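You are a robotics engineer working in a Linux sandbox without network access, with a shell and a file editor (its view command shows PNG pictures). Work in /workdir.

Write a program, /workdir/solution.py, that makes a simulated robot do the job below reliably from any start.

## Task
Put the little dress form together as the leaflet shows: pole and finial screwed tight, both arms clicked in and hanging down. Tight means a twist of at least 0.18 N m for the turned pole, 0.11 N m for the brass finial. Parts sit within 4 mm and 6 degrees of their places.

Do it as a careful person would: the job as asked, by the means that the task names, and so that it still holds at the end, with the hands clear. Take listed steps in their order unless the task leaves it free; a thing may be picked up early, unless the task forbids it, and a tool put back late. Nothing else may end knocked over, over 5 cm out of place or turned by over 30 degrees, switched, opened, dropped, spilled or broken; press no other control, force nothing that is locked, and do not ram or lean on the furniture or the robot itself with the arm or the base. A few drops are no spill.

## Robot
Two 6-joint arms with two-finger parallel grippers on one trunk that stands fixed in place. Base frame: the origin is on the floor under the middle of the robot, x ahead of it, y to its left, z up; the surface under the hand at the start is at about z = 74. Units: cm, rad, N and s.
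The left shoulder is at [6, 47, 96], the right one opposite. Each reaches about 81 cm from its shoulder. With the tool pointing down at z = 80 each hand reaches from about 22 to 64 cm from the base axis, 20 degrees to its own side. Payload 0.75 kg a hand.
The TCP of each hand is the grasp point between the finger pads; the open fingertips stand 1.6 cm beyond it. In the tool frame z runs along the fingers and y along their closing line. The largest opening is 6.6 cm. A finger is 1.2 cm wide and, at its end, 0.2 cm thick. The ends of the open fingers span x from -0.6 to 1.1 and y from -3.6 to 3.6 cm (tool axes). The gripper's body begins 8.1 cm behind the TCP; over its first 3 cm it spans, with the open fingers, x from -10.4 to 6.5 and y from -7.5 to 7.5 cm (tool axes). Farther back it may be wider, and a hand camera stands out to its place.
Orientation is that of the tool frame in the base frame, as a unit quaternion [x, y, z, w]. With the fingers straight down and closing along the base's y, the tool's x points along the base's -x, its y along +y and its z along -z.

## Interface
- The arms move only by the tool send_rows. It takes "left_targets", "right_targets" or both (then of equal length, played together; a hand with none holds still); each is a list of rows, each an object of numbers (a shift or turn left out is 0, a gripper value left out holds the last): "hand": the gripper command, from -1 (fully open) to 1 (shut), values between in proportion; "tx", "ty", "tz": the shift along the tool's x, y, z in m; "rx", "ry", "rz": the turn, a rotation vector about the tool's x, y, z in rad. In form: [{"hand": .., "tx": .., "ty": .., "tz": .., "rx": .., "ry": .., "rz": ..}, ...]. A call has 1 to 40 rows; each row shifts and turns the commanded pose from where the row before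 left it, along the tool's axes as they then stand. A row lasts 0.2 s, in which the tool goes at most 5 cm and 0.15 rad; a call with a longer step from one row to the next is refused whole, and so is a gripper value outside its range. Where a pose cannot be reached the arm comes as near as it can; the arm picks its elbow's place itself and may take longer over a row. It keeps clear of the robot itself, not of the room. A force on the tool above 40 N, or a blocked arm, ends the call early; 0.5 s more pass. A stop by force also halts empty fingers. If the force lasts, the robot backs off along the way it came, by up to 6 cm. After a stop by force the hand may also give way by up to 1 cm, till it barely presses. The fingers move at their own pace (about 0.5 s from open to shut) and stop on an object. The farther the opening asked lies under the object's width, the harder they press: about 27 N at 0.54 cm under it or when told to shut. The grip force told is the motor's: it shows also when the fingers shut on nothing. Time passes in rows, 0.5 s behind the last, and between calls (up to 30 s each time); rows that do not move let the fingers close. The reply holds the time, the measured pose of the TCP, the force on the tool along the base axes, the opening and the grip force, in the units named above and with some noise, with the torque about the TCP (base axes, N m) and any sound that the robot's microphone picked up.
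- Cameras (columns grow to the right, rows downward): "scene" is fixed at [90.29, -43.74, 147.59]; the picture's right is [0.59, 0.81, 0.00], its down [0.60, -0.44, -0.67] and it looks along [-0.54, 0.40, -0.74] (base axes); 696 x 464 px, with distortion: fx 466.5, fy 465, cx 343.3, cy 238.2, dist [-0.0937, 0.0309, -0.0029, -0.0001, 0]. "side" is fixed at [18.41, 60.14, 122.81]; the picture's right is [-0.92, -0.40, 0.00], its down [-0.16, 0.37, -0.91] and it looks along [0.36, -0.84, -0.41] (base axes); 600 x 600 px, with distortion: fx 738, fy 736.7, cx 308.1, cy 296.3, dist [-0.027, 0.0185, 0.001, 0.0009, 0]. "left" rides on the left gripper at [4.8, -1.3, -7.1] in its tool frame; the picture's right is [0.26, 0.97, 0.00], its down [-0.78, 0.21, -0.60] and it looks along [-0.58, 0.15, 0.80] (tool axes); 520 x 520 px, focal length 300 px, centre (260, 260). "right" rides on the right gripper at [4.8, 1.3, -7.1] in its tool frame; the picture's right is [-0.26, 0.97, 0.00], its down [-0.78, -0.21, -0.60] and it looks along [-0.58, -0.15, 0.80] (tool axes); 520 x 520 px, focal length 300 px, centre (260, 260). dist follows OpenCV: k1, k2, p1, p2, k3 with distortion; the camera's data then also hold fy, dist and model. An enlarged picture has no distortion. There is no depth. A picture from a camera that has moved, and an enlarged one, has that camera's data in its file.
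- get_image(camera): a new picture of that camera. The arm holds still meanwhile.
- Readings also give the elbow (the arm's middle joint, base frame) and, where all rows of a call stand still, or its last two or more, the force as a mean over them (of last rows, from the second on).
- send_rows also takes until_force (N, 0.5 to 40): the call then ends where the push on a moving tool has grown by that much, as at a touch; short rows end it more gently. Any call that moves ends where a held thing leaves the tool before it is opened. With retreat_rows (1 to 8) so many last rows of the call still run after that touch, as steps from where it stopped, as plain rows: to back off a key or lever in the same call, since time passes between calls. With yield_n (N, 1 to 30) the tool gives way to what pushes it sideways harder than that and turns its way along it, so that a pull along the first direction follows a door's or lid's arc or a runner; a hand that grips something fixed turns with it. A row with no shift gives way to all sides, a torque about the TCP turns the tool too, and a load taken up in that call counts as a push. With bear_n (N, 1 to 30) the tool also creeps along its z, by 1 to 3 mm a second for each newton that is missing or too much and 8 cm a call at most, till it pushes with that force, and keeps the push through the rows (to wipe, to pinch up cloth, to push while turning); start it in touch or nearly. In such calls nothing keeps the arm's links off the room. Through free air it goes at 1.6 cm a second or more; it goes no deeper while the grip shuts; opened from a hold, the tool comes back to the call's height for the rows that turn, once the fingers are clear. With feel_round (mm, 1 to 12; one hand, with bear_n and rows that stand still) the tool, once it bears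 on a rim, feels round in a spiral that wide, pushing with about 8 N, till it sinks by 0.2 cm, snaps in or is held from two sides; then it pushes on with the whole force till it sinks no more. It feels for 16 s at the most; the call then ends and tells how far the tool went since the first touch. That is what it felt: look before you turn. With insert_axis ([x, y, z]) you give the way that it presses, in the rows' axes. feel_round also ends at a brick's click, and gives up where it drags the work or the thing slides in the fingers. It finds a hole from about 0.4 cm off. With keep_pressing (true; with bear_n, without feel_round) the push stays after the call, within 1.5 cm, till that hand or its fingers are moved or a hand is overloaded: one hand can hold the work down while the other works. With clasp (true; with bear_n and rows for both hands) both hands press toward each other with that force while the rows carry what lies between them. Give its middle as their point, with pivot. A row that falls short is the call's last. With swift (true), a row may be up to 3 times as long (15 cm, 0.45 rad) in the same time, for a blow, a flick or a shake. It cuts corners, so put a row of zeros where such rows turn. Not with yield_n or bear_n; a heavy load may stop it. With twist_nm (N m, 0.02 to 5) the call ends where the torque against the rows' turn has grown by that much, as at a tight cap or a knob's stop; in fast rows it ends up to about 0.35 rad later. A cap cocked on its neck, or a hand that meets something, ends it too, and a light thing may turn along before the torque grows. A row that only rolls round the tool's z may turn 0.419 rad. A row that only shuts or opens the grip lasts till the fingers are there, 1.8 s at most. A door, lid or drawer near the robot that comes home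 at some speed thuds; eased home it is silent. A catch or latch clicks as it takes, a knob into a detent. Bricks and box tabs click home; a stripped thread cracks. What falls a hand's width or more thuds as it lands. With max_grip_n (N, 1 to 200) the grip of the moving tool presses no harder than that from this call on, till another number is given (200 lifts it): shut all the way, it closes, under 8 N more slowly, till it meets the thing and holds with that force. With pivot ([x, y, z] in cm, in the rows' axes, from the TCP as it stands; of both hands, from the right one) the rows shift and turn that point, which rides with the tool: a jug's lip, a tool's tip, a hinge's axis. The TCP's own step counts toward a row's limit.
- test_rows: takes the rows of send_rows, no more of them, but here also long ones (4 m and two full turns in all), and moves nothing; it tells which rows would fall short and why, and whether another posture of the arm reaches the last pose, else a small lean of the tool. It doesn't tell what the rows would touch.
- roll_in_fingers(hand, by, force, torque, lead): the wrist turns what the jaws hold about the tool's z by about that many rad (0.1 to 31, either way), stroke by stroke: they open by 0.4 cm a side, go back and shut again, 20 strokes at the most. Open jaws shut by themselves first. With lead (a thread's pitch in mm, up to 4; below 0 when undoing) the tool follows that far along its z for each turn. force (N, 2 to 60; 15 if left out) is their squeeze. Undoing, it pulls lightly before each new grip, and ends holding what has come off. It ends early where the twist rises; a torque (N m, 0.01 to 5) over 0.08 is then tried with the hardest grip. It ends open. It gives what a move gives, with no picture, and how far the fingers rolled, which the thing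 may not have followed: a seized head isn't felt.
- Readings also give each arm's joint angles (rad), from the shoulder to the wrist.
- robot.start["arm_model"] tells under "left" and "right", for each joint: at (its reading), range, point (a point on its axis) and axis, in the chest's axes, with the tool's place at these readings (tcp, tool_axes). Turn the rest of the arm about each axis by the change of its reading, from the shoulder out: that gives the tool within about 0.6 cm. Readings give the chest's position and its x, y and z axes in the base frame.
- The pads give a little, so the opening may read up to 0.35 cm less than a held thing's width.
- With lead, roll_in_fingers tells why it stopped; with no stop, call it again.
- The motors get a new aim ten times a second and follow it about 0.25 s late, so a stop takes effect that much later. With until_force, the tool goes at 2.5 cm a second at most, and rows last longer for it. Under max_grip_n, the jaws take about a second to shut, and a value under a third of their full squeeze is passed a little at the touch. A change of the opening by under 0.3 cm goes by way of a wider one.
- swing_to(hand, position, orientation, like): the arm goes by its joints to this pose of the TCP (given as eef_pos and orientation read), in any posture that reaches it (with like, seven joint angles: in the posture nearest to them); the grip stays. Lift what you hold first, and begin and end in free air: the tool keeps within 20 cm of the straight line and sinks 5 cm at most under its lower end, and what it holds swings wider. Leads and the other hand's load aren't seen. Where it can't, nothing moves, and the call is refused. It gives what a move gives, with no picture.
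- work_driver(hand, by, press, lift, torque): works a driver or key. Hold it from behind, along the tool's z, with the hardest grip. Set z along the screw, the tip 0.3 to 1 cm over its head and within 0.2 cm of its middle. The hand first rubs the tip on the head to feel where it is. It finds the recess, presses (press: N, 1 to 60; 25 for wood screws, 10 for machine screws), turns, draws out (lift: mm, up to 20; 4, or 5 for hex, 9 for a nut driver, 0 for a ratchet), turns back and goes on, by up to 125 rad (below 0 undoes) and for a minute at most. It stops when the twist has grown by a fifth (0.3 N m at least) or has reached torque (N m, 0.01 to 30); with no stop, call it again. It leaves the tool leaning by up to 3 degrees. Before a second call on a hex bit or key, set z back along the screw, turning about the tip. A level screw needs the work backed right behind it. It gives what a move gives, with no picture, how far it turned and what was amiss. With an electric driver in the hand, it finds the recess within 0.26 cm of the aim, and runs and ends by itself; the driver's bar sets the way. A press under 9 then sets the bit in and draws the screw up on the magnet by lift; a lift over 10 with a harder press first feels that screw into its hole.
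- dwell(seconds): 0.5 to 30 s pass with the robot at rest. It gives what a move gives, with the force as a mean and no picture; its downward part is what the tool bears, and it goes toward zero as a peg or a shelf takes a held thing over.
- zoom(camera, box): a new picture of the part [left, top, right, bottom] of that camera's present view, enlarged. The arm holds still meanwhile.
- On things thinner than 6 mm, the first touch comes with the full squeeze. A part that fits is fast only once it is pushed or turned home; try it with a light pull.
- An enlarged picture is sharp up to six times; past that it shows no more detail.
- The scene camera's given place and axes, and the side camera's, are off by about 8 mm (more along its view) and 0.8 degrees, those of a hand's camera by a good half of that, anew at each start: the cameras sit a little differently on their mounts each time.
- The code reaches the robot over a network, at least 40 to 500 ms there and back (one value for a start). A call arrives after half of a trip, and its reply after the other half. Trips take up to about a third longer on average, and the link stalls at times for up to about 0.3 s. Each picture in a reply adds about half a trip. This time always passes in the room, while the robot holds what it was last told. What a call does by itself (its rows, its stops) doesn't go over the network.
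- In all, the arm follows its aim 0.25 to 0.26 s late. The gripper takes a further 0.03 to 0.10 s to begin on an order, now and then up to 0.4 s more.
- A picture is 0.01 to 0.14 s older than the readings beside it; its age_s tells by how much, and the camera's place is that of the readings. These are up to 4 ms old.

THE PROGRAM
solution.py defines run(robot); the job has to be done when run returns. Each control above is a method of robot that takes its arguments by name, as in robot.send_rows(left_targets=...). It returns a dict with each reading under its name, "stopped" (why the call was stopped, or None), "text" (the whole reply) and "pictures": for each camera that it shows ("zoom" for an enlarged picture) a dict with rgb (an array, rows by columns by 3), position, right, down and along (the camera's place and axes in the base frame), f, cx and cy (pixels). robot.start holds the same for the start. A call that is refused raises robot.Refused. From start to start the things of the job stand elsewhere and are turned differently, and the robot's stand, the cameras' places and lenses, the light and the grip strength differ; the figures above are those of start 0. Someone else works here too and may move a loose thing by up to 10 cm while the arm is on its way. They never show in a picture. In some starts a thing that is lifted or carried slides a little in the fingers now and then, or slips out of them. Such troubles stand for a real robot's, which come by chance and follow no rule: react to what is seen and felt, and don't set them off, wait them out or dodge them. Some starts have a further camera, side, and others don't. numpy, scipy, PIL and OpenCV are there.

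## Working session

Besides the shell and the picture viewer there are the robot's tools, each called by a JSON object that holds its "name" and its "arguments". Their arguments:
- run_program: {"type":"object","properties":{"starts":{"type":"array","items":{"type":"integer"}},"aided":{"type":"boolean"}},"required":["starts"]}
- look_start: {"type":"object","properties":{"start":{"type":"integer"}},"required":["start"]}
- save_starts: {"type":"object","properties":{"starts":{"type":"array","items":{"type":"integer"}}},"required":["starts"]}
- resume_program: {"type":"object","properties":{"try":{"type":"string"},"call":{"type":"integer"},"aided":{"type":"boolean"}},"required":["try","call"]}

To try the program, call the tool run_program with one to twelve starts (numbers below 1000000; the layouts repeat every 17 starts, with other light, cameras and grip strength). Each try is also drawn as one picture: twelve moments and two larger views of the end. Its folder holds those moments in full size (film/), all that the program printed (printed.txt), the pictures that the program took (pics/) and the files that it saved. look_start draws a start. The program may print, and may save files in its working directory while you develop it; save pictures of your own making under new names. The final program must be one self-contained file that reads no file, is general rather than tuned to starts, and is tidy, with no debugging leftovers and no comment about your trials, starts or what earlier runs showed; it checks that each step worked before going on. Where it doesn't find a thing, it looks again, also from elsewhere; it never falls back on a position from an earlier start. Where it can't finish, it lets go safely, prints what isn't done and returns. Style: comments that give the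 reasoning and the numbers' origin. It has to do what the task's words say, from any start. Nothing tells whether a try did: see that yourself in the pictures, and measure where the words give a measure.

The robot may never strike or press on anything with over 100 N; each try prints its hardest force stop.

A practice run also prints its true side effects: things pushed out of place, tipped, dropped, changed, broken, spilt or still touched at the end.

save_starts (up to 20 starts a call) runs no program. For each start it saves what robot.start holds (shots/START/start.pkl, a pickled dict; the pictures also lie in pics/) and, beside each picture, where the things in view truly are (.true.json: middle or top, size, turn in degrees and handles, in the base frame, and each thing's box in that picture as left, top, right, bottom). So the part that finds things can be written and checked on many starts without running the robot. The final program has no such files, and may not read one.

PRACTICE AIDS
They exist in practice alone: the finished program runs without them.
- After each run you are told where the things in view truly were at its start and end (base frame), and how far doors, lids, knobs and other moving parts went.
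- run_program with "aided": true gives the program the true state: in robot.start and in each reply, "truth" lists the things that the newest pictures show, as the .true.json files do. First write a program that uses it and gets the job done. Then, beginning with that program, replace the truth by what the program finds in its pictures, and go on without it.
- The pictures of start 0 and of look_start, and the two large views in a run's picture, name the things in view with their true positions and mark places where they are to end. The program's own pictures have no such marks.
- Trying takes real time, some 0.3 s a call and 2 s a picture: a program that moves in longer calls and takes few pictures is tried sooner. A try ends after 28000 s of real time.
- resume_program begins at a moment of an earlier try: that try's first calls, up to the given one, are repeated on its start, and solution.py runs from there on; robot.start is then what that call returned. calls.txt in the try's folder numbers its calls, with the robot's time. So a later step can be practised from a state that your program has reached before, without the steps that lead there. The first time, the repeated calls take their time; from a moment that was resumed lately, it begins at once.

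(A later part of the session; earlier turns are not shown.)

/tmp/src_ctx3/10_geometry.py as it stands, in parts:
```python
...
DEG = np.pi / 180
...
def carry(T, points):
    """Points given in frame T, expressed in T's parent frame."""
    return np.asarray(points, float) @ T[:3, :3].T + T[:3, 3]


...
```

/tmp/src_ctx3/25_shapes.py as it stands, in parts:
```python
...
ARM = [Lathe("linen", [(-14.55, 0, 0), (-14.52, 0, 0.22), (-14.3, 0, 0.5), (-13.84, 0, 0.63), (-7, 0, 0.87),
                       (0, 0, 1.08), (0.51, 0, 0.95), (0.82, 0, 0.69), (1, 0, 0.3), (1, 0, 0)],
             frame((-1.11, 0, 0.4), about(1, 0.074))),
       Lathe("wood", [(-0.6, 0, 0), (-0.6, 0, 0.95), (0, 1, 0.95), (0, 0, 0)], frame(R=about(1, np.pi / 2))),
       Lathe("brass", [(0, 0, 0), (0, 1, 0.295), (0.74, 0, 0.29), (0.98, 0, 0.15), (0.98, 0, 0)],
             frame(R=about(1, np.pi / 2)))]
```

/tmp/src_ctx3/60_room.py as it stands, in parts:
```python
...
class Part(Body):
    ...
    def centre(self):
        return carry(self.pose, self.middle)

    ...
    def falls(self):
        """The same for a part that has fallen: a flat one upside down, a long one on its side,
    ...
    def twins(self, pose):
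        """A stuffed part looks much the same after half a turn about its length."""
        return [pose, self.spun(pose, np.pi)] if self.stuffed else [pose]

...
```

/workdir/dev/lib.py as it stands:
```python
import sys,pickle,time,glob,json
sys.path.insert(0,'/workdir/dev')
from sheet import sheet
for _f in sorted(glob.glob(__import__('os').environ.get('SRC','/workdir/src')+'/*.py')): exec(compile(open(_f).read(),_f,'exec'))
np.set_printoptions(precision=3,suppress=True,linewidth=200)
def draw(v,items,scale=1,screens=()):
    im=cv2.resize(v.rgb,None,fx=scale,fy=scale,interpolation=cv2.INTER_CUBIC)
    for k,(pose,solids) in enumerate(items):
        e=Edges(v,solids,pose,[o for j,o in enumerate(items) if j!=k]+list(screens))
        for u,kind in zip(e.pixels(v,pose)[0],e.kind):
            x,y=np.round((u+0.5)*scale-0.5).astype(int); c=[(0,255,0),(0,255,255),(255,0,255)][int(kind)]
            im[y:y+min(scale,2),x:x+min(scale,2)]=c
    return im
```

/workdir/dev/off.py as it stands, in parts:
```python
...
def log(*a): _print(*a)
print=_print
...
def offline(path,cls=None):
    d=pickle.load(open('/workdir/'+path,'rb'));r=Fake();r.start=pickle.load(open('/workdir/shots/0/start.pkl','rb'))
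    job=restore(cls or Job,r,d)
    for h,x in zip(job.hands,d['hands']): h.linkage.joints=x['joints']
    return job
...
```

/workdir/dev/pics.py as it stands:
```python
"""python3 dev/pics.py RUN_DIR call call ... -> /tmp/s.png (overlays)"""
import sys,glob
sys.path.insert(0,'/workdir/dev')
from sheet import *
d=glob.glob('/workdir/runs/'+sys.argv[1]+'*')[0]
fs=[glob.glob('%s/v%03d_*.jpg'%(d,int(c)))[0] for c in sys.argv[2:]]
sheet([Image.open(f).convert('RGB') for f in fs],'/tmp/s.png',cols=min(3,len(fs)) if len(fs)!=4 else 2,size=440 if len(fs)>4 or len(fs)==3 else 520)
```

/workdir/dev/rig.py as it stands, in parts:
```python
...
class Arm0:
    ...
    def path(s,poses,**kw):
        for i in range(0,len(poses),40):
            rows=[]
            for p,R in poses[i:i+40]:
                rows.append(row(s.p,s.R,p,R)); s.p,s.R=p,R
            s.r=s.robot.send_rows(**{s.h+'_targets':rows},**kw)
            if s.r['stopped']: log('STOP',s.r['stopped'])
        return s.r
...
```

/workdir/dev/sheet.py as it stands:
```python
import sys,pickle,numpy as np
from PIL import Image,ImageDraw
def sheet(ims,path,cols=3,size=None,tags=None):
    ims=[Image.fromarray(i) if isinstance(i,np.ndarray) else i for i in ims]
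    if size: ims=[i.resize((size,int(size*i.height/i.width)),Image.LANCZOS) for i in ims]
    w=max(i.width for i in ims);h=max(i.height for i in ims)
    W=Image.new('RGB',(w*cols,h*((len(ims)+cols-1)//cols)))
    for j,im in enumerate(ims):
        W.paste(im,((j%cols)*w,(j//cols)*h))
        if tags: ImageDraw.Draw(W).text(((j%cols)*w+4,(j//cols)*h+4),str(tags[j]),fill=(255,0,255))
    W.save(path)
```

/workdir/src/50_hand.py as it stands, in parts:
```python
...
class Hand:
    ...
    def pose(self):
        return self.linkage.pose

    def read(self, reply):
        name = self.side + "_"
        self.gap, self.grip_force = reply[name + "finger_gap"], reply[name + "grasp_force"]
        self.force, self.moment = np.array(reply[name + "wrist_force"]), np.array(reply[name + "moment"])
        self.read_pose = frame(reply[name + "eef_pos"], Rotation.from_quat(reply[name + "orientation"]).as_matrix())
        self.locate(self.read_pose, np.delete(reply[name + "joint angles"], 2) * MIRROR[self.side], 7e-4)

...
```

View /tmp/s.png

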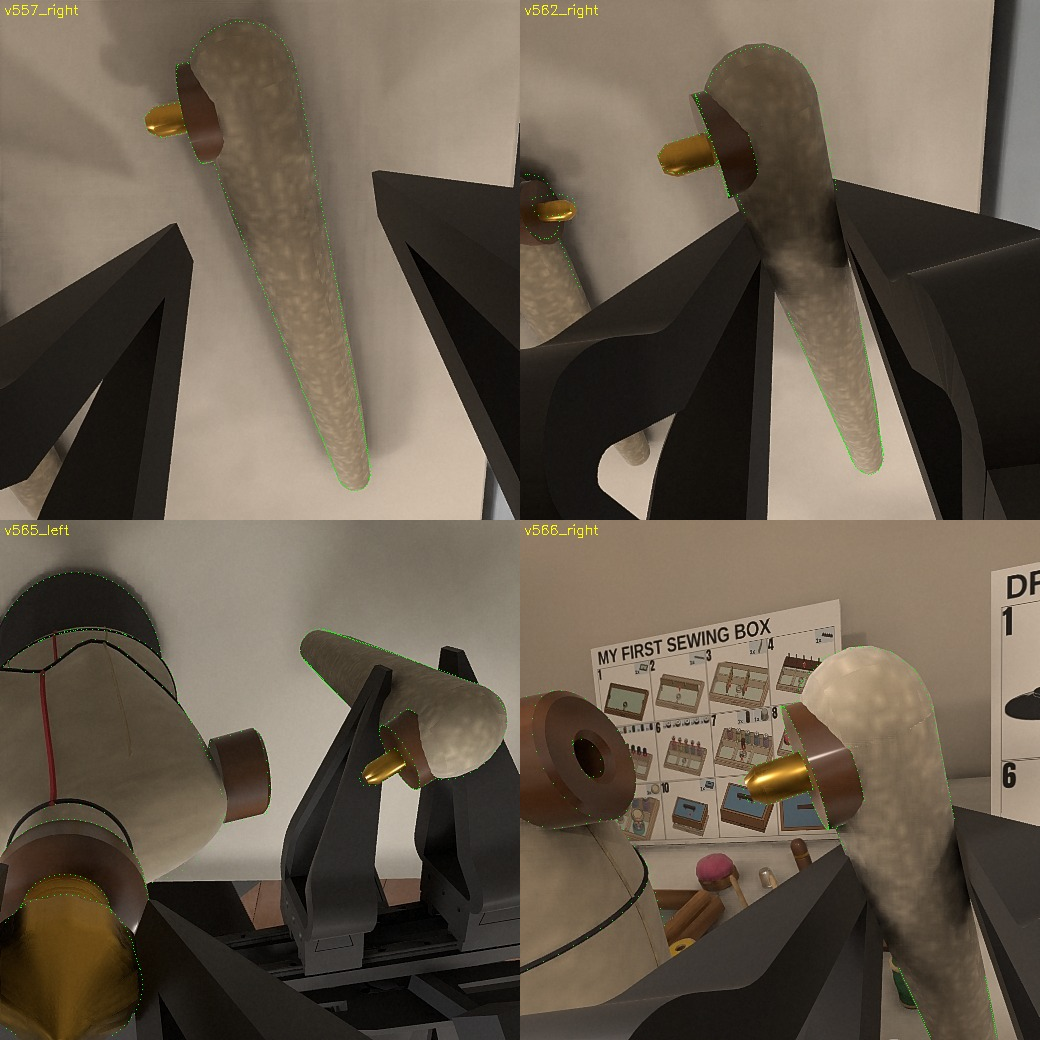

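```bash
cd /workdir; cat > dev/t_roll.py <<'EOF'
exec(open('/workdir/dev/off.py').read())
import re
for run in sorted(glob.glob('/workdir/runs/036*')):
    L=open(run+'/log.txt').read().split('\n');name=os.path.basename(run)
    sts=sorted(int(os.path.basename(f)[:-4]) for f in glob.glob(run+'/st/*.pkl'))
    for i,l in enumerate(L):
        if '>> take padded' in l:
            c=int(l.split()[0]);side=l.split()[5]
            nxt=[s for s in sts if s>c][:5];out=[]
            for s in nxt:
                d=pickle.load(open(run+'/st/%d.pkl'%s,'rb'));job=offline('runs/%s/st/%d.pkl'%(name,s))
                h=job.hands[side=='right']
                if h.held is not None and h.held in job.arms:
                    P=h.held.local;ax=(P@ARM[0].pose);k=(0.9-ax[2,3]);
                    t=-ax[0,3]/ax[0,2];p=ax[:3,3]+t*ax[:3,2]
                    out.append('roll %.0f y %.2f z %.2f at %.1f'%(np.arcsin(-P[2,0])/DEG,p[1],p[2],t))
            gap=[x for x in L[i:i+25] if 'grip1' in x and float(x.split()[-1])>10][:1]
            print(name,c,side,gap and gap[0].split('gap')[1],' | '.join(out))
EOF
python3 dev/t_roll.py
```

```text
036_start34 508 right  1.77 32.8 roll 0 y -0.00 z 1.04 at -3.0 | roll 2 y -0.04 z 0.95 at -3.0 | roll 5 y -0.04 z 0.85 at -2.9
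036_start34 561 right  1.77 33.1 roll 0 y -0.00 z 1.02 at -2.9 | roll -2 y -0.07 z 1.02 at -3.0 | roll -8 y -0.03 z 0.60 at -2.9
036_start34 622 right  1.77 33.0 roll -4 y 0.00 z 0.98 at -3.0 | roll -3 y -0.04 z 0.95 at -3.0 | roll -2 y -0.01 z 0.75 at -3.0
036_start36 645 right  1.76 33.1 roll -0 y -0.00 z 0.95 at -2.8 | roll -1 y -0.05 z 0.92 at -2.9 | roll 1 y -0.05 z 0.84 at -2.7
036_start36 696 right  1.76 33.1 roll -1 y 0.00 z 1.05 at -3.1 | roll 1 y -0.05 z 0.95 at -3.1 | roll 4 y -0.01 z 0.96 at -3.1
036_start38 550 right  1.55 31.6 roll -0 y -0.00 z 0.83 at -3.0 | roll 17 y -0.08 z 0.61 at -3.1 | roll 22 y -0.08 z 0.58 at -3.1
036_start38 603 right  1.78 31.0 roll -0 y 0.00 z 0.93 at -2.9 | roll 0 y -0.07 z 0.89 at -2.9 | roll 3 y -0.05 z 0.84 at -2.8
036_start38 654 right  1.59 30.7 roll -0 y -0.00 z 0.86 at -2.8 | roll 21 y 0.03 z 0.64 at -2.9 | roll 20 y 0.04 z 0.42 at -2.7
036_start38 709 right  1.55 30.7 roll -1 y 0.00 z 0.92 at -3.1 | roll 30 y 0.01 z 0.52 at -3.1 | roll 28 y -0.04 z 0.47 at -3.3
036_start38 760 right  1.78 31.2 roll 0 y -0.00 z 0.86 at -2.9 | roll -1 y 0.02 z 0.83 at -2.9 | roll -2 y -0.00 z 0.65 at -2.9
036_start39 55 right  1.66 33.4 roll -0 y -0.00 z 1.30 at -5.9 | roll -1 y -0.03 z 1.21 at -5.9
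036_start39 586 right  1.76 33.3 roll -2 y 0.00 z 1.01 at -2.9 | roll -3 y -0.02 z 0.96 at -2.9 | roll -3 y -0.02 z 0.96 at -2.9
036_start39 640 right  1.76 33.6 roll -1 y 0.00 z 0.99 at -3.0 | roll 4 y 0.01 z 0.92 at -2.9 | roll 4 y 0.01 z 0.92 at -2.9
036_start39 699 right  1.76 33.6 roll -2 y -0.00 z 0.89 at -3.1 | roll -0 y 0.03 z 0.80 at -3.0 | roll 3 y -0.00 z 0.79 at -2.9
036_start43 505 right  1.67 24.4 roll -2 y 0.00 z 1.10 at -5.9 | roll 1 y 0.04 z 0.93 at -6.0
036_start43 560 right [] 
036_start43 575 right  1.65 24.5 roll 0 y 0.00 z 0.81 at -6.3 | roll -2 y 0.03 z 0.68 at -6.2
```

```bash
cd /workdir; awk '$1>=177 && $1<=196' runs/036_start43/log.txt | cut -c1-100 | grep feed;  awk '$1>=207 && $1<=373' runs/036_start43/log.txt | cut -c1-170 | grep -v "^[0-9]*  [lr] \(feed\|follow\)" | grep -v "^[0-9]* v[0-9]" | head -150
```

```text
178  l feed 36.22 13.71 83.86 F -2 4 0.5
179  l feed 36.26 13.63 83.64 F -3 3 0.4
180  l feed 36.17 13.66 83.41 F 2 -1 1.1
181  l feed 36.12 13.63 83.13 F 2 -1 1.1
182  l feed 36.17 13.64 82.88 F 1 -1 1.4
183  l feed 36.18 13.65 82.84 F -3 2 4.7
186  l feed 36.42 13.72 84.18 F -1 2 -1.6
188  l feed 36.44 13.61 84.00 F 1 -0 1.3
189  l feed 36.30 13.59 83.71 F 1 -0 1.7
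190  l feed 36.11 13.70 83.29 F -1 1 0.8
191  l feed 36.11 13.68 83.05 F 0 -0 0.8
192  l feed 36.11 13.66 82.84 F -0 1 2.2
193  l feed 36.19 13.59 82.83 F 1 1 8.3
196  l feed 36.30 13.64 84.14 F 3 -2 -0.8
217 >> standing_out turned pole  0.46 aside 0.09 cpu 0.0
219 >> standing_out turned pole  0.38 aside 0.08 cpu 0.0
220  l relax1 36.27 13.55 81.95 F 0 1 -2.3
220 >> let_go left iron foot  
221  l grip1 36.41 13.58 81.98 F 0 -1 -0.9 gap 3.67 0.0
222 >> confirm right turned pole  
223 >> standing_out turned pole  0.39 aside 0.01 cpu 0.0
223    turned pole est [36.3  13.38 83.3 ] est-true [ 0.7   0.28 -0.  ] tilt est 1.0 true 0 yaw -15.0
223 >> straddle left turned pole
228 >> regrip left turned pole  
229  l grip1 36.57 13.04 82.20 F -2 2 6.5 gap 3.57 0.1
230  l roll8 36.79 13.28 82.15 F -1 2 1.4 Mz -0.02
234  l grip1 36.55 13.47 81.78 F 1 -1 3.7 gap 2.48 23.8
236  l roll14 36.65 13.41 81.73 F 0 1 7.0 Mz 0.03 q [-0.82  0.55  1.63 -0.05  1.01  2.63]
236 >> regrip left turned pole  
237  l grip1 36.62 13.38 81.73 F -1 1 6.9 gap 3.58 0.1
238  l roll14 36.63 13.30 81.81 F -2 1 9.0 Mz -0.03 q [-0.82  0.55  1.63 -0.05  1.   -2.88]
240  l grip1 36.65 13.35 81.77 F -2 1 7.5 gap 2.48 24.2
242  l roll14 36.79 13.25 81.72 F -2 1 5.3 Mz 0.01 q [-0.82  0.55  1.62 -0.05  1.    2.64]
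242 >> regrip left turned pole  
243  l grip1 36.79 13.21 81.71 F -1 1 7.5 gap 3.58 0.1
244  l roll14 36.76 13.10 81.79 F -3 4 9.5 Mz -0.05 q [-0.82  0.55  1.62 -0.05  1.   -2.89]
246  l grip1 36.76 13.13 81.74 F 1 1 10.8 gap 2.48 24.2
248  l roll14 36.92 13.09 81.72 F -1 4 5.5 Mz 0.03 q [-0.82  0.56  1.61 -0.04  1.    2.64]
248 >> regrip left turned pole  
249  l grip1 36.93 13.02 81.71 F -1 4 9.1 gap 3.58 0.0
250  l roll14 36.85 12.95 81.79 F -2 4 9.6 Mz -0.01 q [-0.82  0.55  1.61 -0.05  1.   -2.89]
252  l grip1 36.83 12.95 81.74 F -2 5 8.2 gap 2.46 24.2
254  l roll14 36.95 12.97 81.70 F -2 3 8.0 Mz 0.01 q [-0.82  0.56  1.61 -0.04  1.01  2.63]
254 >> regrip left turned pole  
255  l grip1 36.94 12.89 81.71 F -4 6 6.7 gap 3.57 0.0
256  l roll14 36.85 12.80 81.80 F -3 6 9.9 Mz -0.07 q [-0.83  0.56  1.61 -0.05  1.01 -2.89]
258  l grip1 36.88 12.77 81.76 F -4 6 8.7 gap 2.46 23.8
260  l roll14 37.06 12.73 81.71 F 0 3 5.0 Mz 0.04 q [-0.83  0.56  1.6  -0.04  1.01  2.63]
260 >> regrip left turned pole  
261  l grip1 36.97 12.71 81.73 F -2 3 6.1 gap 3.56 0.0
262  l roll14 36.92 12.61 81.79 F -2 4 9.0 Mz -0.07 q [-0.83  0.56  1.6  -0.05  1.01 -2.88]
264  l grip1 36.95 12.59 81.78 F -1 3 9.9 gap 2.46 23.9
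266  l roll14 37.05 12.60 81.73 F -3 3 6.1 Mz 0.05 q [-0.83  0.57  1.59 -0.04  1.01  2.63]
266 >> regrip left turned pole  
267  l grip1 36.97 12.52 81.70 F -2 4 6.1 gap 3.56 0.1
268  l roll14 36.90 12.45 81.80 F -1 4 10.0 Mz -0.09 q [-0.83  0.57  1.59 -0.05  1.01 -2.88]
270  l grip1 36.93 12.46 81.75 F -2 3 9.7 gap 2.46 23.8
272  l roll14 37.02 12.26 81.73 F -2 2 6.2 Mz 0.05 q [-0.83  0.57  1.58 -0.04  1.02  2.63]
272 >> regrip left turned pole  
273  l grip1 36.94 12.25 81.72 F -3 5 5.8 gap 3.56 0.1
274  l roll14 36.90 12.13 81.78 F -1 3 10.4 Mz -0.11 q [-0.84  0.57  1.58 -0.05  1.02 -2.88]
276  l grip1 36.92 12.18 81.76 F -2 2 7.9 gap 2.46 24.0
278  l roll14 36.85 11.84 81.70 F -1 0 4.3 Mz 0.07 q [-0.84  0.58  1.57 -0.04  1.02  2.63]
278 >> regrip left turned pole  
279  l grip1 36.79 11.83 81.71 F -2 3 5.6 gap 3.56 0.0
280  l roll14 36.78 11.73 81.78 F -1 2 9.5 Mz -0.1 q [-0.84  0.58  1.57 -0.04  1.02 -2.88]
282  l grip1 36.81 11.78 81.75 F -3 2 7.9 gap 2.46 24.0
284  l roll14 36.76 11.46 81.70 F -2 0 5.5 Mz 0.01 q [-0.85  0.58  1.56 -0.04  1.02  2.63]
284 >> regrip left turned pole  
285  l grip1 36.79 11.36 81.70 F -1 1 7.5 gap 3.57 0.0
286  l roll14 36.67 11.33 81.78 F -2 3 7.8 Mz -0.08 q [-0.85  0.58  1.56 -0.04  1.03 -2.88]
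288  l grip1 36.70 11.41 81.77 F -3 2 6.5 gap 2.48 24.2
290  l roll14 36.56 10.86 81.73 F -1 -2 4.7 Mz 0.08 q [-0.86  0.59  1.55 -0.04  1.03  2.63]
290 >> regrip left turned pole  
291  l grip1 36.50 10.76 81.72 F 0 0 4.1 gap 3.58 0.0
292  l roll14 36.54 10.69 81.78 F -0 1 7.6 Mz -0.08 q [-0.86  0.59  1.54 -0.04  1.02 -2.89]
294  l grip1 36.52 10.79 81.76 F 1 0 5.9 gap 2.46 24.1
296  l roll14 36.48 10.47 81.69 F -1 1 5.6 Mz 0.09 q [-0.87  0.6   1.53 -0.04  1.03  2.63]
296 >> regrip left turned pole  
297  l grip1 36.50 10.38 81.69 F -0 0 6.8 gap 3.56 0.0
298  l roll14 36.44 10.29 81.78 F -1 1 8.7 Mz -0.09 q [-0.87  0.6   1.53 -0.04  1.03 -2.88]
301  l grip1 36.30 10.51 81.74 F -1 3 3.8 gap 2.46 23.3
303  l roll14 36.49 10.40 81.70 F 1 -0 8.9 Mz 0.06 q [-0.87  0.61  1.51 -0.04  1.06  2.63]
303 >> regrip left turned pole  
304  l grip1 36.57 10.37 81.68 F 0 1 6.4 gap 3.56 0.0
305  l roll14 36.58 10.31 81.75 F 1 2 8.9 Mz -0.05 q [-0.87  0.61  1.51 -0.04  1.06 -2.89]
307  l grip1 36.52 10.33 81.74 F 1 1 8.5 gap 2.46 24.2
309  l roll14 36.67 10.26 81.68 F -2 3 7.3 Mz 0.08 q [-0.87  0.61  1.51 -0.04  1.05  2.63]
309 PRINT Step 3, the pole, screwed tight: the turned pole does not get tight. ['<module>', 'run', 'main', 'finish', 'work', 'f', 'screw_pole', 'screw']
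309 >> recover
309 >> free_hand left
311  l relax1 36.67 10.25 81.69 F 0 1 2.7
312  l grip1 36.79 10.18 81.70 F 2 -2 4.4 gap 4.07 0.0
313 >> free_hand right
315  r relax1 34.56 -38.28 110.85 F 0 0 -0.3
316  r grip1 34.56 -38.28 110.85 F 1 -0 0.3 gap 6.59 0.0
316 >> look_round
321 >> aim left      True cpu 0.1
322 == STEP 3 3, the pole, screwed tight t 677.0 real 770 cpu 51
322 >> straddle left turned pole
325 >> regrip left turned pole  
326  l grip1 36.78 9.90 82.02 F 0 -1 4.5 gap 3.57 0.1
327  l roll8 36.74 9.97 82.00 F -0 2 0.7 Mz -0.08
330  l grip1 36.68 10.18 81.69 F 2 -2 5.5 gap 2.46 23.7
332  l roll14 36.68 10.24 81.62 F -0 -1 3.4 Mz 0.01 q [-0.87  0.62  1.5  -0.05  1.06  2.64]
332 >> regrip left turned pole  
333  l grip1 36.66 10.20 81.62 F 0 1 1.8 gap 3.57 0.0
334  l roll14 36.58 10.06 81.64 F 0 -1 3.8 Mz -0.09 q [-0.87  0.62  1.5  -0.05  1.05 -2.88]
337  l grip1 36.59 10.20 81.66 F -1 1 0.1 gap 2.46 24.0
339  l roll14 36.62 10.32 81.58 F -2 3 0.4 Mz 0.07 q [-0.87  0.62  1.5  -0.05  1.06  2.63]
339 >> regrip left turned pole  
340  l grip1 36.50 10.26 81.57 F -2 3 0.5 gap 3.57 0.0
341  l roll14 36.61 10.22 81.69 F -0 1 0.6 Mz 0.01 q [-0.87  0.62  1.5  -0.05  1.07 -2.89]
343  l grip1 36.58 10.18 81.67 F -1 3 -0.7 gap 2.48 24.1
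345  l roll14 36.56 10.28 81.63 F -3 2 1.0 Mz 0.04 q [-0.87  0.62  1.5  -0.05  1.07  2.64]
345 >> regrip left turned pole  
346  l grip1 36.50 10.21 81.64 F -3 4 0.4 gap 3.58 0.0
347  l roll14 36.58 10.15 81.78 F -3 2 0.5 Mz -0.05 q [-0.87  0.62  1.49 -0.05  1.07 -2.88]
351  l grip1 36.43 10.24 81.57 F -2 3 -0.1 gap 2.46 23.9
353  l roll14 36.50 10.13 81.48 F -0 1 4.1 Mz 0.09 q [-0.87  0.62  1.5  -0.05  1.06  2.64]
353 >> regrip left turned pole  
354  l grip1 36.44 10.03 81.47 F -2 2 2.3 gap 3.57 0.0
355  l roll14 36.43 10.04 81.48 F -2 3 4.3 Mz -0.05 q [-0.87  0.62  1.5  -0.05  1.06 -2.89]
358  l grip1 36.45 10.10 81.51 F -1 1 0.8 gap 2.48 23.4
360 TEXT send_rows stopped in row 14 (left hand): the torque grew by the amount asked; the commanded pose is now the measured one [('stopped in row 14 (left hand)', 'the 
360  l roll14 36.59 9.91 81.41 F -1 -2 0.2 Mz -0.28 q [-0.87  0.63  1.49 -0.05  1.06  1.92]
362  l roll1 36.59 9.92 81.39 F -4 3 4.7 Mz 0.2
363  l roll1 36.59 9.91 81.38 F -0 1 10.1 Mz 0.2
364  l roll1 36.60 9.90 81.38 F -0 1 8.8 Mz 0.27
365  l roll1 36.60 9.90 81.38 F -4 4 6.3 Mz 0.33
366  l roll1 36.59 9.90 81.38 F -2 1 8.9 Mz 0.36
367  l roll1 36.59 9.89 81.38 F -3 1 6.9 Mz 0.41
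368  l relax1 36.58 9.90 81.38 F -0 1 0.7
369  l grip1 36.58 9.90 81.38 F -0 1 1.2 gap 4.07 0.1
371 >> aim right    True cpu 0.1
371 >> confirm right turned pole  
372 >> standing_out turned pole  -0.00 aside 0.02 cpu 0.0
372    turned pole est [36.45  9.79 82.91] est-true [0.85 0.39 0.01] tilt est 0.1 true 0 yaw -62.0
373 CHECKPOINT 4 373 t 773.0
373 == STEP 4 4, the collar t 773.0 real 931 cpu 53
373 >> arrange brass collar  left cost 0.1 pitch 0 -> [36. 10. 83.] cpu 0.3
373 >> take brass collar left cost 0.1 pitch 0 -> [36. 10. 83.]
```

```bash
cd /workdir; python3 - <<'EOF'
import glob,re
for run in sorted(glob.glob('runs/03[56]*')):
    try: L=open(run+'/log.txt').read().split('\n')
    except: continue
    out=[];on=False
    for l in L:
        if '>> insert' in l or '>> plug' in l: on=True;cur=[]
        elif on and '>> standing_out' in l:
            m=re.search(r'standing_out \w+ (\w+) +(\S+) aside (\S+)',l);cur.append((m[1],m[2],m[3]))
        elif on and ('>> let_go' in l or 'PRINT' in l):
            on=False
            if cur: out.append(cur[0][0]+' '+' '.join('%s/%s'%c[1:] for c in cur))
    print(run[5:],' | '.join(out))
EOF
awk '$1>=436 && $1<=461' runs/036_start36/log.txt | cut -c1-200 | grep -v "feed"
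```

```text
035_start0 
035_start13 
035_start14 
035_start16 
035_start2 
035_start3 dish 1.82/0.21 0.88/0.06 0.03/0.13 | pole 0.60/0.02 0.38/0.01 | collar 5.33/0.02 -0.05/0.03 | torso 4.82/0.40 3.78/0.07 0.04/0.11 | cap 1.06/0.11 -0.00/0.34 | finial 0.46/0.03 0.46/0.00 | arm 0.77/0.12 0.70/0.08 | arm 0.70/0.08
035_start4 
035_start5 
035_start6 
035_start7 dish 1.81/0.28 1.01/0.14 0.01/0.16 | pole 0.63/0.05 0.41/0.03 | collar 5.22/0.02 -0.08/0.10 | torso 4.97/0.14 4.98/0.09 4.99/0.13 | torso 3.72/0.04 0.09/0.05 | cap 0.98/0.03 0.02/0.07 | finial 0.48/0.04 0.47/0.06 | arm 0.65/0.02 | arm 0.56/0.07
035_start8 dish 0.88/0.08 0.01/0.11 | pole 0.53/0.04 0.40/0.04 | collar 5.31/0.08 -0.08/0.03 | torso 3.95/0.06 0.09/0.11 | cap 1.08/0.14 -0.02/0.17 | finial 0.45/0.03 0.45/0.05 | arm 0.39/0.05 | arm 0.56/0.15
035_start9 dish 0.99/0.05 0.02/0.04 | pole 0.59/0.07 0.42/0.07 | collar 5.30/0.09 -0.04/0.09 | torso 4.06/0.10 0.11/0.15 | cap 0.97/0.15 -0.02/0.15 | finial 0.45/0.06 0.45/0.08 | arm 0.57/0.14 0.43/0.35 | arm 0.43/0.14
036_start34 dish 0.90/0.09 -0.01/0.06 | pole 0.63/0.05 0.41/0.02 | collar 5.28/0.14 -0.07/0.11 | torso 3.91/0.14 -0.07/0.07 | cap 1.89/0.05 1.05/0.14 0.03/0.24 | finial 0.52/0.12 0.50/0.09 | arm 0.49/0.07 | arm 0.49/0.04
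036_start36 dish 0.86/0.12 0.01/0.12 | pole 0.40/0.08 0.39/0.08 | collar 5.30/0.04 -0.03/0.09 | torso 3.92/0.04 0.08/0.26 | cap 1.09/0.09 -0.02/0.39 | finial 0.46/0.03 0.47/0.04 | arm 0.72/0.07 | arm 0.53/0.08
036_start38 dish 1.06/0.04 0.02/0.02 | pole 1.21/0.03 0.72/0.05 0.37/0.05 | collar 5.39/0.05 -0.04/0.04 | torso 3.91/0.02 0.07/0.09 | cap 1.88/0.14 1.12/0.02 0.02/0.17 | finial 0.50/0.07 0.49/0.10 | arm 0.57/0.06 | arm 0.56/0.07
036_start39 dish 0.93/0.06 -0.01/0.02 | pole 0.59/0.01 0.43/0.05 | collar 5.74/0.10 -0.08/0.05 | torso 3.76/0.14 -0.02/0.11 | cap 1.20/0.08 0.01/0.15 | finial 0.45/0.06 0.43/0.11 | arm 0.54/0.04 | arm 0.52/0.04
036_start43 dish 0.90/0.08 -0.01/0.05 | pole 1.35/0.16 1.33/0.14 1.33/0.19 0.46/0.09 0.38/0.08 | collar 5.36/0.05 -0.07/0.09
439 v439_right f1279 torso 0.87/2/0.1, cap 0.92/2/0.8, finial 0.90/2/0.5 d[-0.1   0.03 -0.03]
439 >> standing_out brass finial  0.46 aside 0.03 cpu 0.0
444 v444_right f1279 torso 0.88/8/0.1, cap 0.92/7/0.8 d[ 0.15 -0.1  -0.  ], finial 0.90/6/0.5 d[-0.11  0.07  0.02]
444 >> standing_out brass finial  0.47 aside 0.04 cpu 0.0
445  l relax1 36.65 14.55 108.51 F -0 0 -0.3
445 >> let_go left linen torso  
446  l grip1 36.70 14.60 108.53 F 1 -0 -1.7 gap 3.56 0.0
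447  l follow8 35.20 16.99 112.81 F 2 -2 0.6
447 >> confirm right brass finial  
448 v448_right f1311 torso 0.81/15/0.1, cap 0.94/11/0.8 d[-0.1  0.2 -0. ], finial 0.91/1/1.0
448 >> standing_out brass finial  0.47 aside 0.02 cpu 0.0
448    brass finial est [ 36.56  14.62 107.74] est-true [ 0.16 -0.38  0.04] tilt est 0.4 true 0 yaw -3.0
448 >> steady right
449  r follow27 22.58 0.71 134.43 F 1 -1 0.2 q [ 1.29 -0.15  1.48 -0.52  0.22  0.59]
451  r follow17 33.17 7.61 101.39 F 0 -1 1.0 q [ 1.12  0.51  1.84  0.02 -0.96 -0.05]
452 v452_right f423 torso 0.93/4/0.5 d[0.02 0.09 0.01], cap 0.92/2/0.6, finial 0.80/1/0.8
453  r follow6 32.58 6.35 101.25 F 0 -0 -0.2
454  r grip1 32.59 6.34 101.27 F 1 2 -0.8 gap 4.84 0.1
455  r follow11 35.50 11.92 103.15 F -0 -0 0.0 q [ 1.11  0.6   1.6   0.01 -0.82 -0.05]
456 v456_right f300 torso 0.94/1/0.3, cap 0.92/1/0.4, finial 0.75/1/0.7
457  r follow6 35.93 13.97 103.13 F -0 1 0.5
458  r follow5 36.27 13.69 102.90 F 1 2 -1.3
459  r follow5 36.17 13.76 102.79 F -0 -1 -0.6
460  r grip1 36.13 13.77 102.91 F -2 -1 1.0 gap 3.12 32.6
460 PRINT Step 7, the finial, screwed tight: the fingers closed to 3.1 cm on the linen torso. ['main', 'finish', 'work', 'f', 'screw_finial', 'steady', 'close_on']
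460 >> recover
460 >> free_hand left
```

```bash
cd /workdir; grep -h -A22 ">> steady" runs/03[1-6]*/log.txt | grep "grip1" | awk '$NF>10{print $(NF-1)}' | tr '\n' ' '; echo; grep -n "stopped in row" runs/036_start43/log.txt | cut -c1-420 | head -3; awk '$1>=463' runs/036_start43/log.txt | grep ">>\|PRINT" | cut -c1-150 | head -90
```

```text
2.64 2.65 2.38 2.88 2.65 2.4 2.96 2.64 2.38 3.12 3.04 3.12 2.96 2.4 2.66 2.63 2.38 
479:360 TEXT send_rows stopped in row 14 (left hand): the torque grew by the amount asked; the commanded pose is now the measured one [('stopped in row 14 (left hand)', 'the torque grew by the amount asked; the commanded pose is now the measured one')]
577:439 TEXT send_rows stopped in row 12 (left hand): the held thing left the tool; the commanded pose is now the measured one [('stopped in row 12 (left hand)', 'the held thing left the tool; the commanded pose is now the measured one')]
463 >> find padded arm   False cpu 0.1
463 >> arrange padded arm   right cost 0.7 pitch 90 -> [ 33.  10. 100.] cpu 0.0
463 >> arrange padded arm   None cpu 0.3
463 PRINT Step 5, the torso: no hand can bring the linen torso to its place. ['finish', 'work', 'f', 'put_torso_on', 'put_on', 'mount', 'arrange']
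463 >> recover
463 >> free_hand left
466 >> free_hand right
469 >> look_round
473 >> aim left      True cpu 0.1
475 >> aim left      True cpu 0.1
478 >> aim right      True cpu 0.1
480 >> aim right      True cpu 0.1
483 >> aim left      True cpu 0.1
485 >> aim left      True cpu 0.1
488 >> aim right      True cpu 0.1
490 >> aim right      True cpu 0.1
493 >> aim left      True cpu 0.1
495 >> aim left      True cpu 0.1
498 >> aim right      True cpu 0.1
500 >> aim right      True cpu 0.1
501 >> find padded arm  False cpu 7.3
503 >> find padded arm  True cpu 7.1
504 >> aim right      True cpu 0.1
505 >> find padded arm   False cpu 0.1
505 >> take padded arm right cost 3.1 pitch 110 -> [40.  1. 75.]
517 >> put_down padded arm right cost 3.1 pitch 110 -> [40.  1. 75.]
528 >> let_go right    
531 >> arrange padded arm   right cost 0.9 pitch 90 -> [ 36.   9. 100.] cpu 4.8
531 >> arrange padded arm   None cpu 0.3
531 PRINT Step 5, the torso: no hand can bring the linen torso to its place. ['finish', 'work', 'f', 'put_torso_on', 'put_on', 'mount', 'arrange']
531 >> recover
531 >> free_hand left
534 >> free_hand right
538 >> look_round
542 >> aim left      True cpu 0.1
543 >> find linen torso  False cpu 5.4
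543 >> find padded arm  True cpu 3.2
543 >> find padded arm  False cpu 2.8
544 >> aim left      True cpu 0.1
545 >> find linen torso  False cpu 6.2
545 >> find padded arm  True cpu 4.0
547 >> aim right      True cpu 0.1
548 >> find linen torso  False cpu 9.2
549 >> aim right      True cpu 0.1
550 >> find linen torso  False cpu 10.9
552 >> aim left      True cpu 0.1
553 >> find linen torso  False cpu 10.3
554 >> aim left      True cpu 0.1
555 >> find linen torso  True cpu 11.8
556 >> aim left      True cpu 0.1
557 >> find padded arm   True cpu 0.1
559 >> aim right      True cpu 0.2
560 >> find padded arm   True cpu 0.1
560 >> turn_over padded arm
560 >> take padded arm right cost 1.5 pitch 92 -> [33. -9. 97.]
562 PRINT Step 5, the torso: the padded arm has turned. ['lay_arms_ready', 'arrange', 'turn_over', 'take', 'close_on']
562 >> recover
562 >> free_hand left
565 >> free_hand right
568 >> look_round
572 >> aim left      True cpu 0.1
573 >> find linen torso  False cpu 6.5
574 >> aim left      True cpu 0.1
575 >> find linen torso  True cpu 9.1
575 >> take padded arm right cost 1.6 pitch 90 -> [41. -8. 75.]
588 >> put_down padded arm right cost 1.6 pitch 90 -> [41. -8. 75.]
599 >> let_go right    
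602 >> arrange padded arm   right cost 0.7 pitch 90 -> [ 33.  10. 100.] cpu 2.4
602 >> arrange padded arm   None cpu 0.5
602 PRINT Step 5, the torso: no hand can bring the linen torso to its place. ['finish', 'work', 'f', 'put_torso_on', 'put_on', 'mount', 'arrange']
602 >> free_hand left
605 >> free_hand right
610 PRINT Not done: 5, the torso; 6, the neck cap; 7, the finial, screwed tight; 8, the first padded arm; 8, the second padded arm; a last look ['fini
```

```bash
cd /workdir; cat > /tmp/t.py <<'EOF'
exec(open('/workdir/dev/off.py').read())
for c in (460,463,473,475,503,505,531,540,542,557,560,577,602):
    try: job=offline('runs/036_start43/st/%d.pkl'%c)
    except Exception as e: continue
    P=job.torso.pose
    print(c,'torso',job.torso.known,P[:3,3].round(1),'up in part',P[2,:3].round(3),'lowest %.2f'%carry(P,job.torso.points)[:,2].min(),[(a.known,a.centre.round(1),'peg up %.0f'%(np.arcsin(a.pose[2,0])/DEG)) for a in job.arms])
F=job.torso.falls()[0];print(F[2],job.torso.twins(F)[1][2],carry(job.torso.twins(F)[1],job.torso.points)[:,2].min())
EOF
python3 /tmp/t.py; python3 dev/pics.py 036_start43 503 505 531 543 557 560
```

```text
460 torso True [45.4 -2.6 77.7] up in part [ 0.041 -0.997 -0.071] lowest 73.91 [(True, array([64.4,  1.7, 74.9]), 'peg up 0'), (True, array([ 54.4, -11.4,  74.9]), 'peg up 0')]
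463 torso True [45.5 -2.6 77.6] up in part [ 0.111 -0.991 -0.081] lowest 73.76 [(True, array([64.3,  1.6, 74.9]), 'peg up 0'), (True, array([ 54.4, -11.4,  74.9]), 'peg up 0')]
503 torso True [45.5 -2.6 77.6] up in part [ 0.115 -0.99  -0.085] lowest 73.85 [(True, array([64.4,  1.5, 74.8]), 'peg up -1'), (False, array([ 54.4, -11.4,  74.9]), 'peg up 0')]
505 torso True [45.5 -2.6 77.6] up in part [ 0.115 -0.99  -0.085] lowest 73.85 [(True, array([64.4,  1.5, 74.8]), 'peg up -1'), (True, array([ 54.3, -11.4,  74.9]), 'peg up -0')]
531 torso True [45.5 -2.6 77.6] up in part [ 0.115 -0.99  -0.085] lowest 73.85 [(True, array([64.4,  1.5, 74.8]), 'peg up -1'), (True, array([38.1, -4.7, 74.9]), 'peg up -0')]
540 torso True [45.5 -2.6 77.6] up in part [ 0.115 -0.99  -0.085] lowest 73.85 [(True, array([64.4,  1.5, 74.8]), 'peg up -1'), (True, array([38.1, -4.7, 74.9]), 'peg up -0')]
557 torso True [38.9  5.4 78.1] up in part [ 0.    -0.999 -0.052] lowest 74.39 [(True, array([64.8,  2.8, 74.8]), 'peg up 0'), (True, array([39.2, -6.2, 74.9]), 'peg up 0')]
560 torso True [39.7  6.2 77.7] up in part [-0.019 -0.994 -0.111] lowest 73.70 [(True, array([64.7,  2.8, 74.8]), 'peg up 2'), (True, array([39.2, -6.2, 74.9]), 'peg up 0')]
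602 torso True [38.7  5.5 78.1] up in part [-0.023 -0.996 -0.087] lowest 74.34 [(True, array([64.8,  2.8, 74.8]), 'peg up -0'), (True, array([48.1, -7.7, 74.9]), 'peg up 0')]
[-0.     0.999 -0.052  4.105] [ 0.    -0.999 -0.052  4.105] 0.3896835106476737
```

View /tmp/s.png

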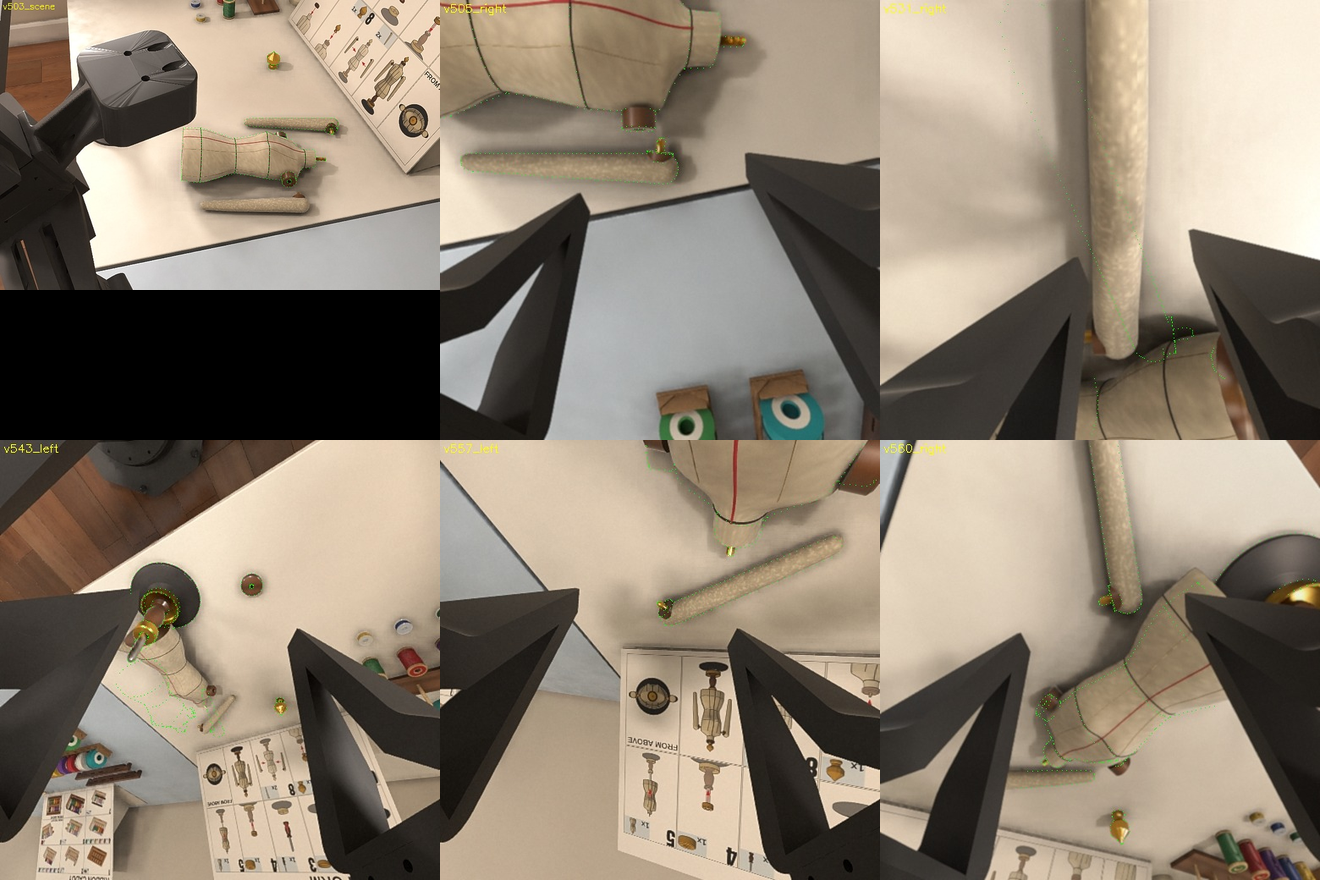

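```bash
cd /workdir; awk '$1>=505 && $1<=531' runs/036_start43/log.txt | cut -c1-200; python3 dev/pics.py 036_start43 $(ls runs/036_start43 | grep '^v5[012]' | sed 's/v//; s/_.*//' | awk '$1>505' | tr '\n' ' ')
```

```text
505 v505_right f300 torso 0.83/18/0.5 d[0.33 0.36 0.14], arm 0.79/1/1.0 d[ 0.12  0.17 -0.01]
505 >> find padded arm   False cpu 0.1
505 == STEP 5 5, the torso t 1114.3 real 1272 cpu 102
505 >> take padded arm right cost 3.1 pitch 110 -> [40.  1. 75.]
506  r follow28 52.75 -11.86 80.36 F -2 -2 -1.3 q [ 0.74  0.87  1.1  -0.35  1.06  1.14]
507 v507_right f500 torso 0.75/2/0.3 d[ 0.04 -0.09 -0.04], arm 0.86/2/0.9
508  r follow5 52.91 -11.49 80.69 F 3 2 -1.1
509  r grip1 52.88 -11.55 80.69 F -0 -1 -1.1 gap 4.0 0.1
510  r follow8 54.01 -11.77 78.26 F -2 -2 1.0
511 v511_right f473 torso 0.95/0/0.0, arm 0.88/1/0.9
512  r follow7 54.61 -11.94 75.99 F -3 -2 1.0
513  r follow5 54.66 -12.04 75.99 F -2 -2 0.6
514  r grip1 54.63 -12.10 75.98 F -4 -4 0.6 gap 1.67 24.4
515  r follow7 54.42 -12.28 78.27 F 4 2 -1.9
516  r follow5 54.62 -12.16 78.95 F 3 2 -1.2
517 v517_right f381 torso 0.89/0/0.1, arm 0.92/1/0.5 d[0.02 0.03 0.16]
517 >> put_down padded arm right cost 3.1 pitch 110 -> [40.  1. 75.]
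518  r follow31 41.42 -1.79 78.44 F -3 -6 11.8 q [ 0.87  0.75  1.43  0.16  0.61 -0.34]
519 v519_right f402 torso 0.05/0/0.1, arm 0.54/0/0.4
519 v519_right f402 torso 0.05/0/0.1, SPIN -0.2, arm 0.76/2/0.4 d[0.06 0.12 0.86]
520  r feed 38.67 -4.67 77.44 F 8 4 5.9
521  r feed 38.66 -4.74 77.40 F 3 -3 14.2
522  r feed 38.70 -4.77 77.26 F 3 -7 20.8
523  r feed 38.69 -4.71 76.38 F -1 -5 13.4
524  r feed 38.71 -4.72 76.33 F -1 -8 19.5
525  r feed 38.79 -4.68 76.03 F 0 -8 17.9
526  r feed 38.82 -4.64 75.97 F -1 -9 19.4
527  r feed 38.84 -4.62 75.97 F -3 -11 24.5
528  r relax1 38.85 -4.59 75.97 F 1 -3 11.8
528 >> let_go right    
529  r grip1 39.28 -4.85 76.01 F 5 -4 11.3 gap 3.07 0.1
530  r follow8 36.64 -6.83 78.66 F 1 1 -0.5
531 v531_right f421 SPIN -0.2, arm 0.41/3/0.9 d[ 0.59 -0.09  0.18]
531 v531_right f421 arm 0.44/5/0.9 d[-0.4   0.16 -0.08]
531    padded arm est [38.07 -4.66 74.85] est-true [ 0.17  1.74 -0.05] tilt est 88.7 true 90 yaw -128.0
531 >> arrange padded arm   right cost 0.9 pitch 90 -> [ 36.   9. 100.] cpu 4.8
531 >> arrange padded arm   None cpu 0.3
531 PRINT Step 5, the torso: no hand can bring the linen torso to its place. ['finish', 'work', 'f', 'put_torso_on', 'put_on', 'mount', 'arrange']
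531 >> recover
531 >> free_hand left
```

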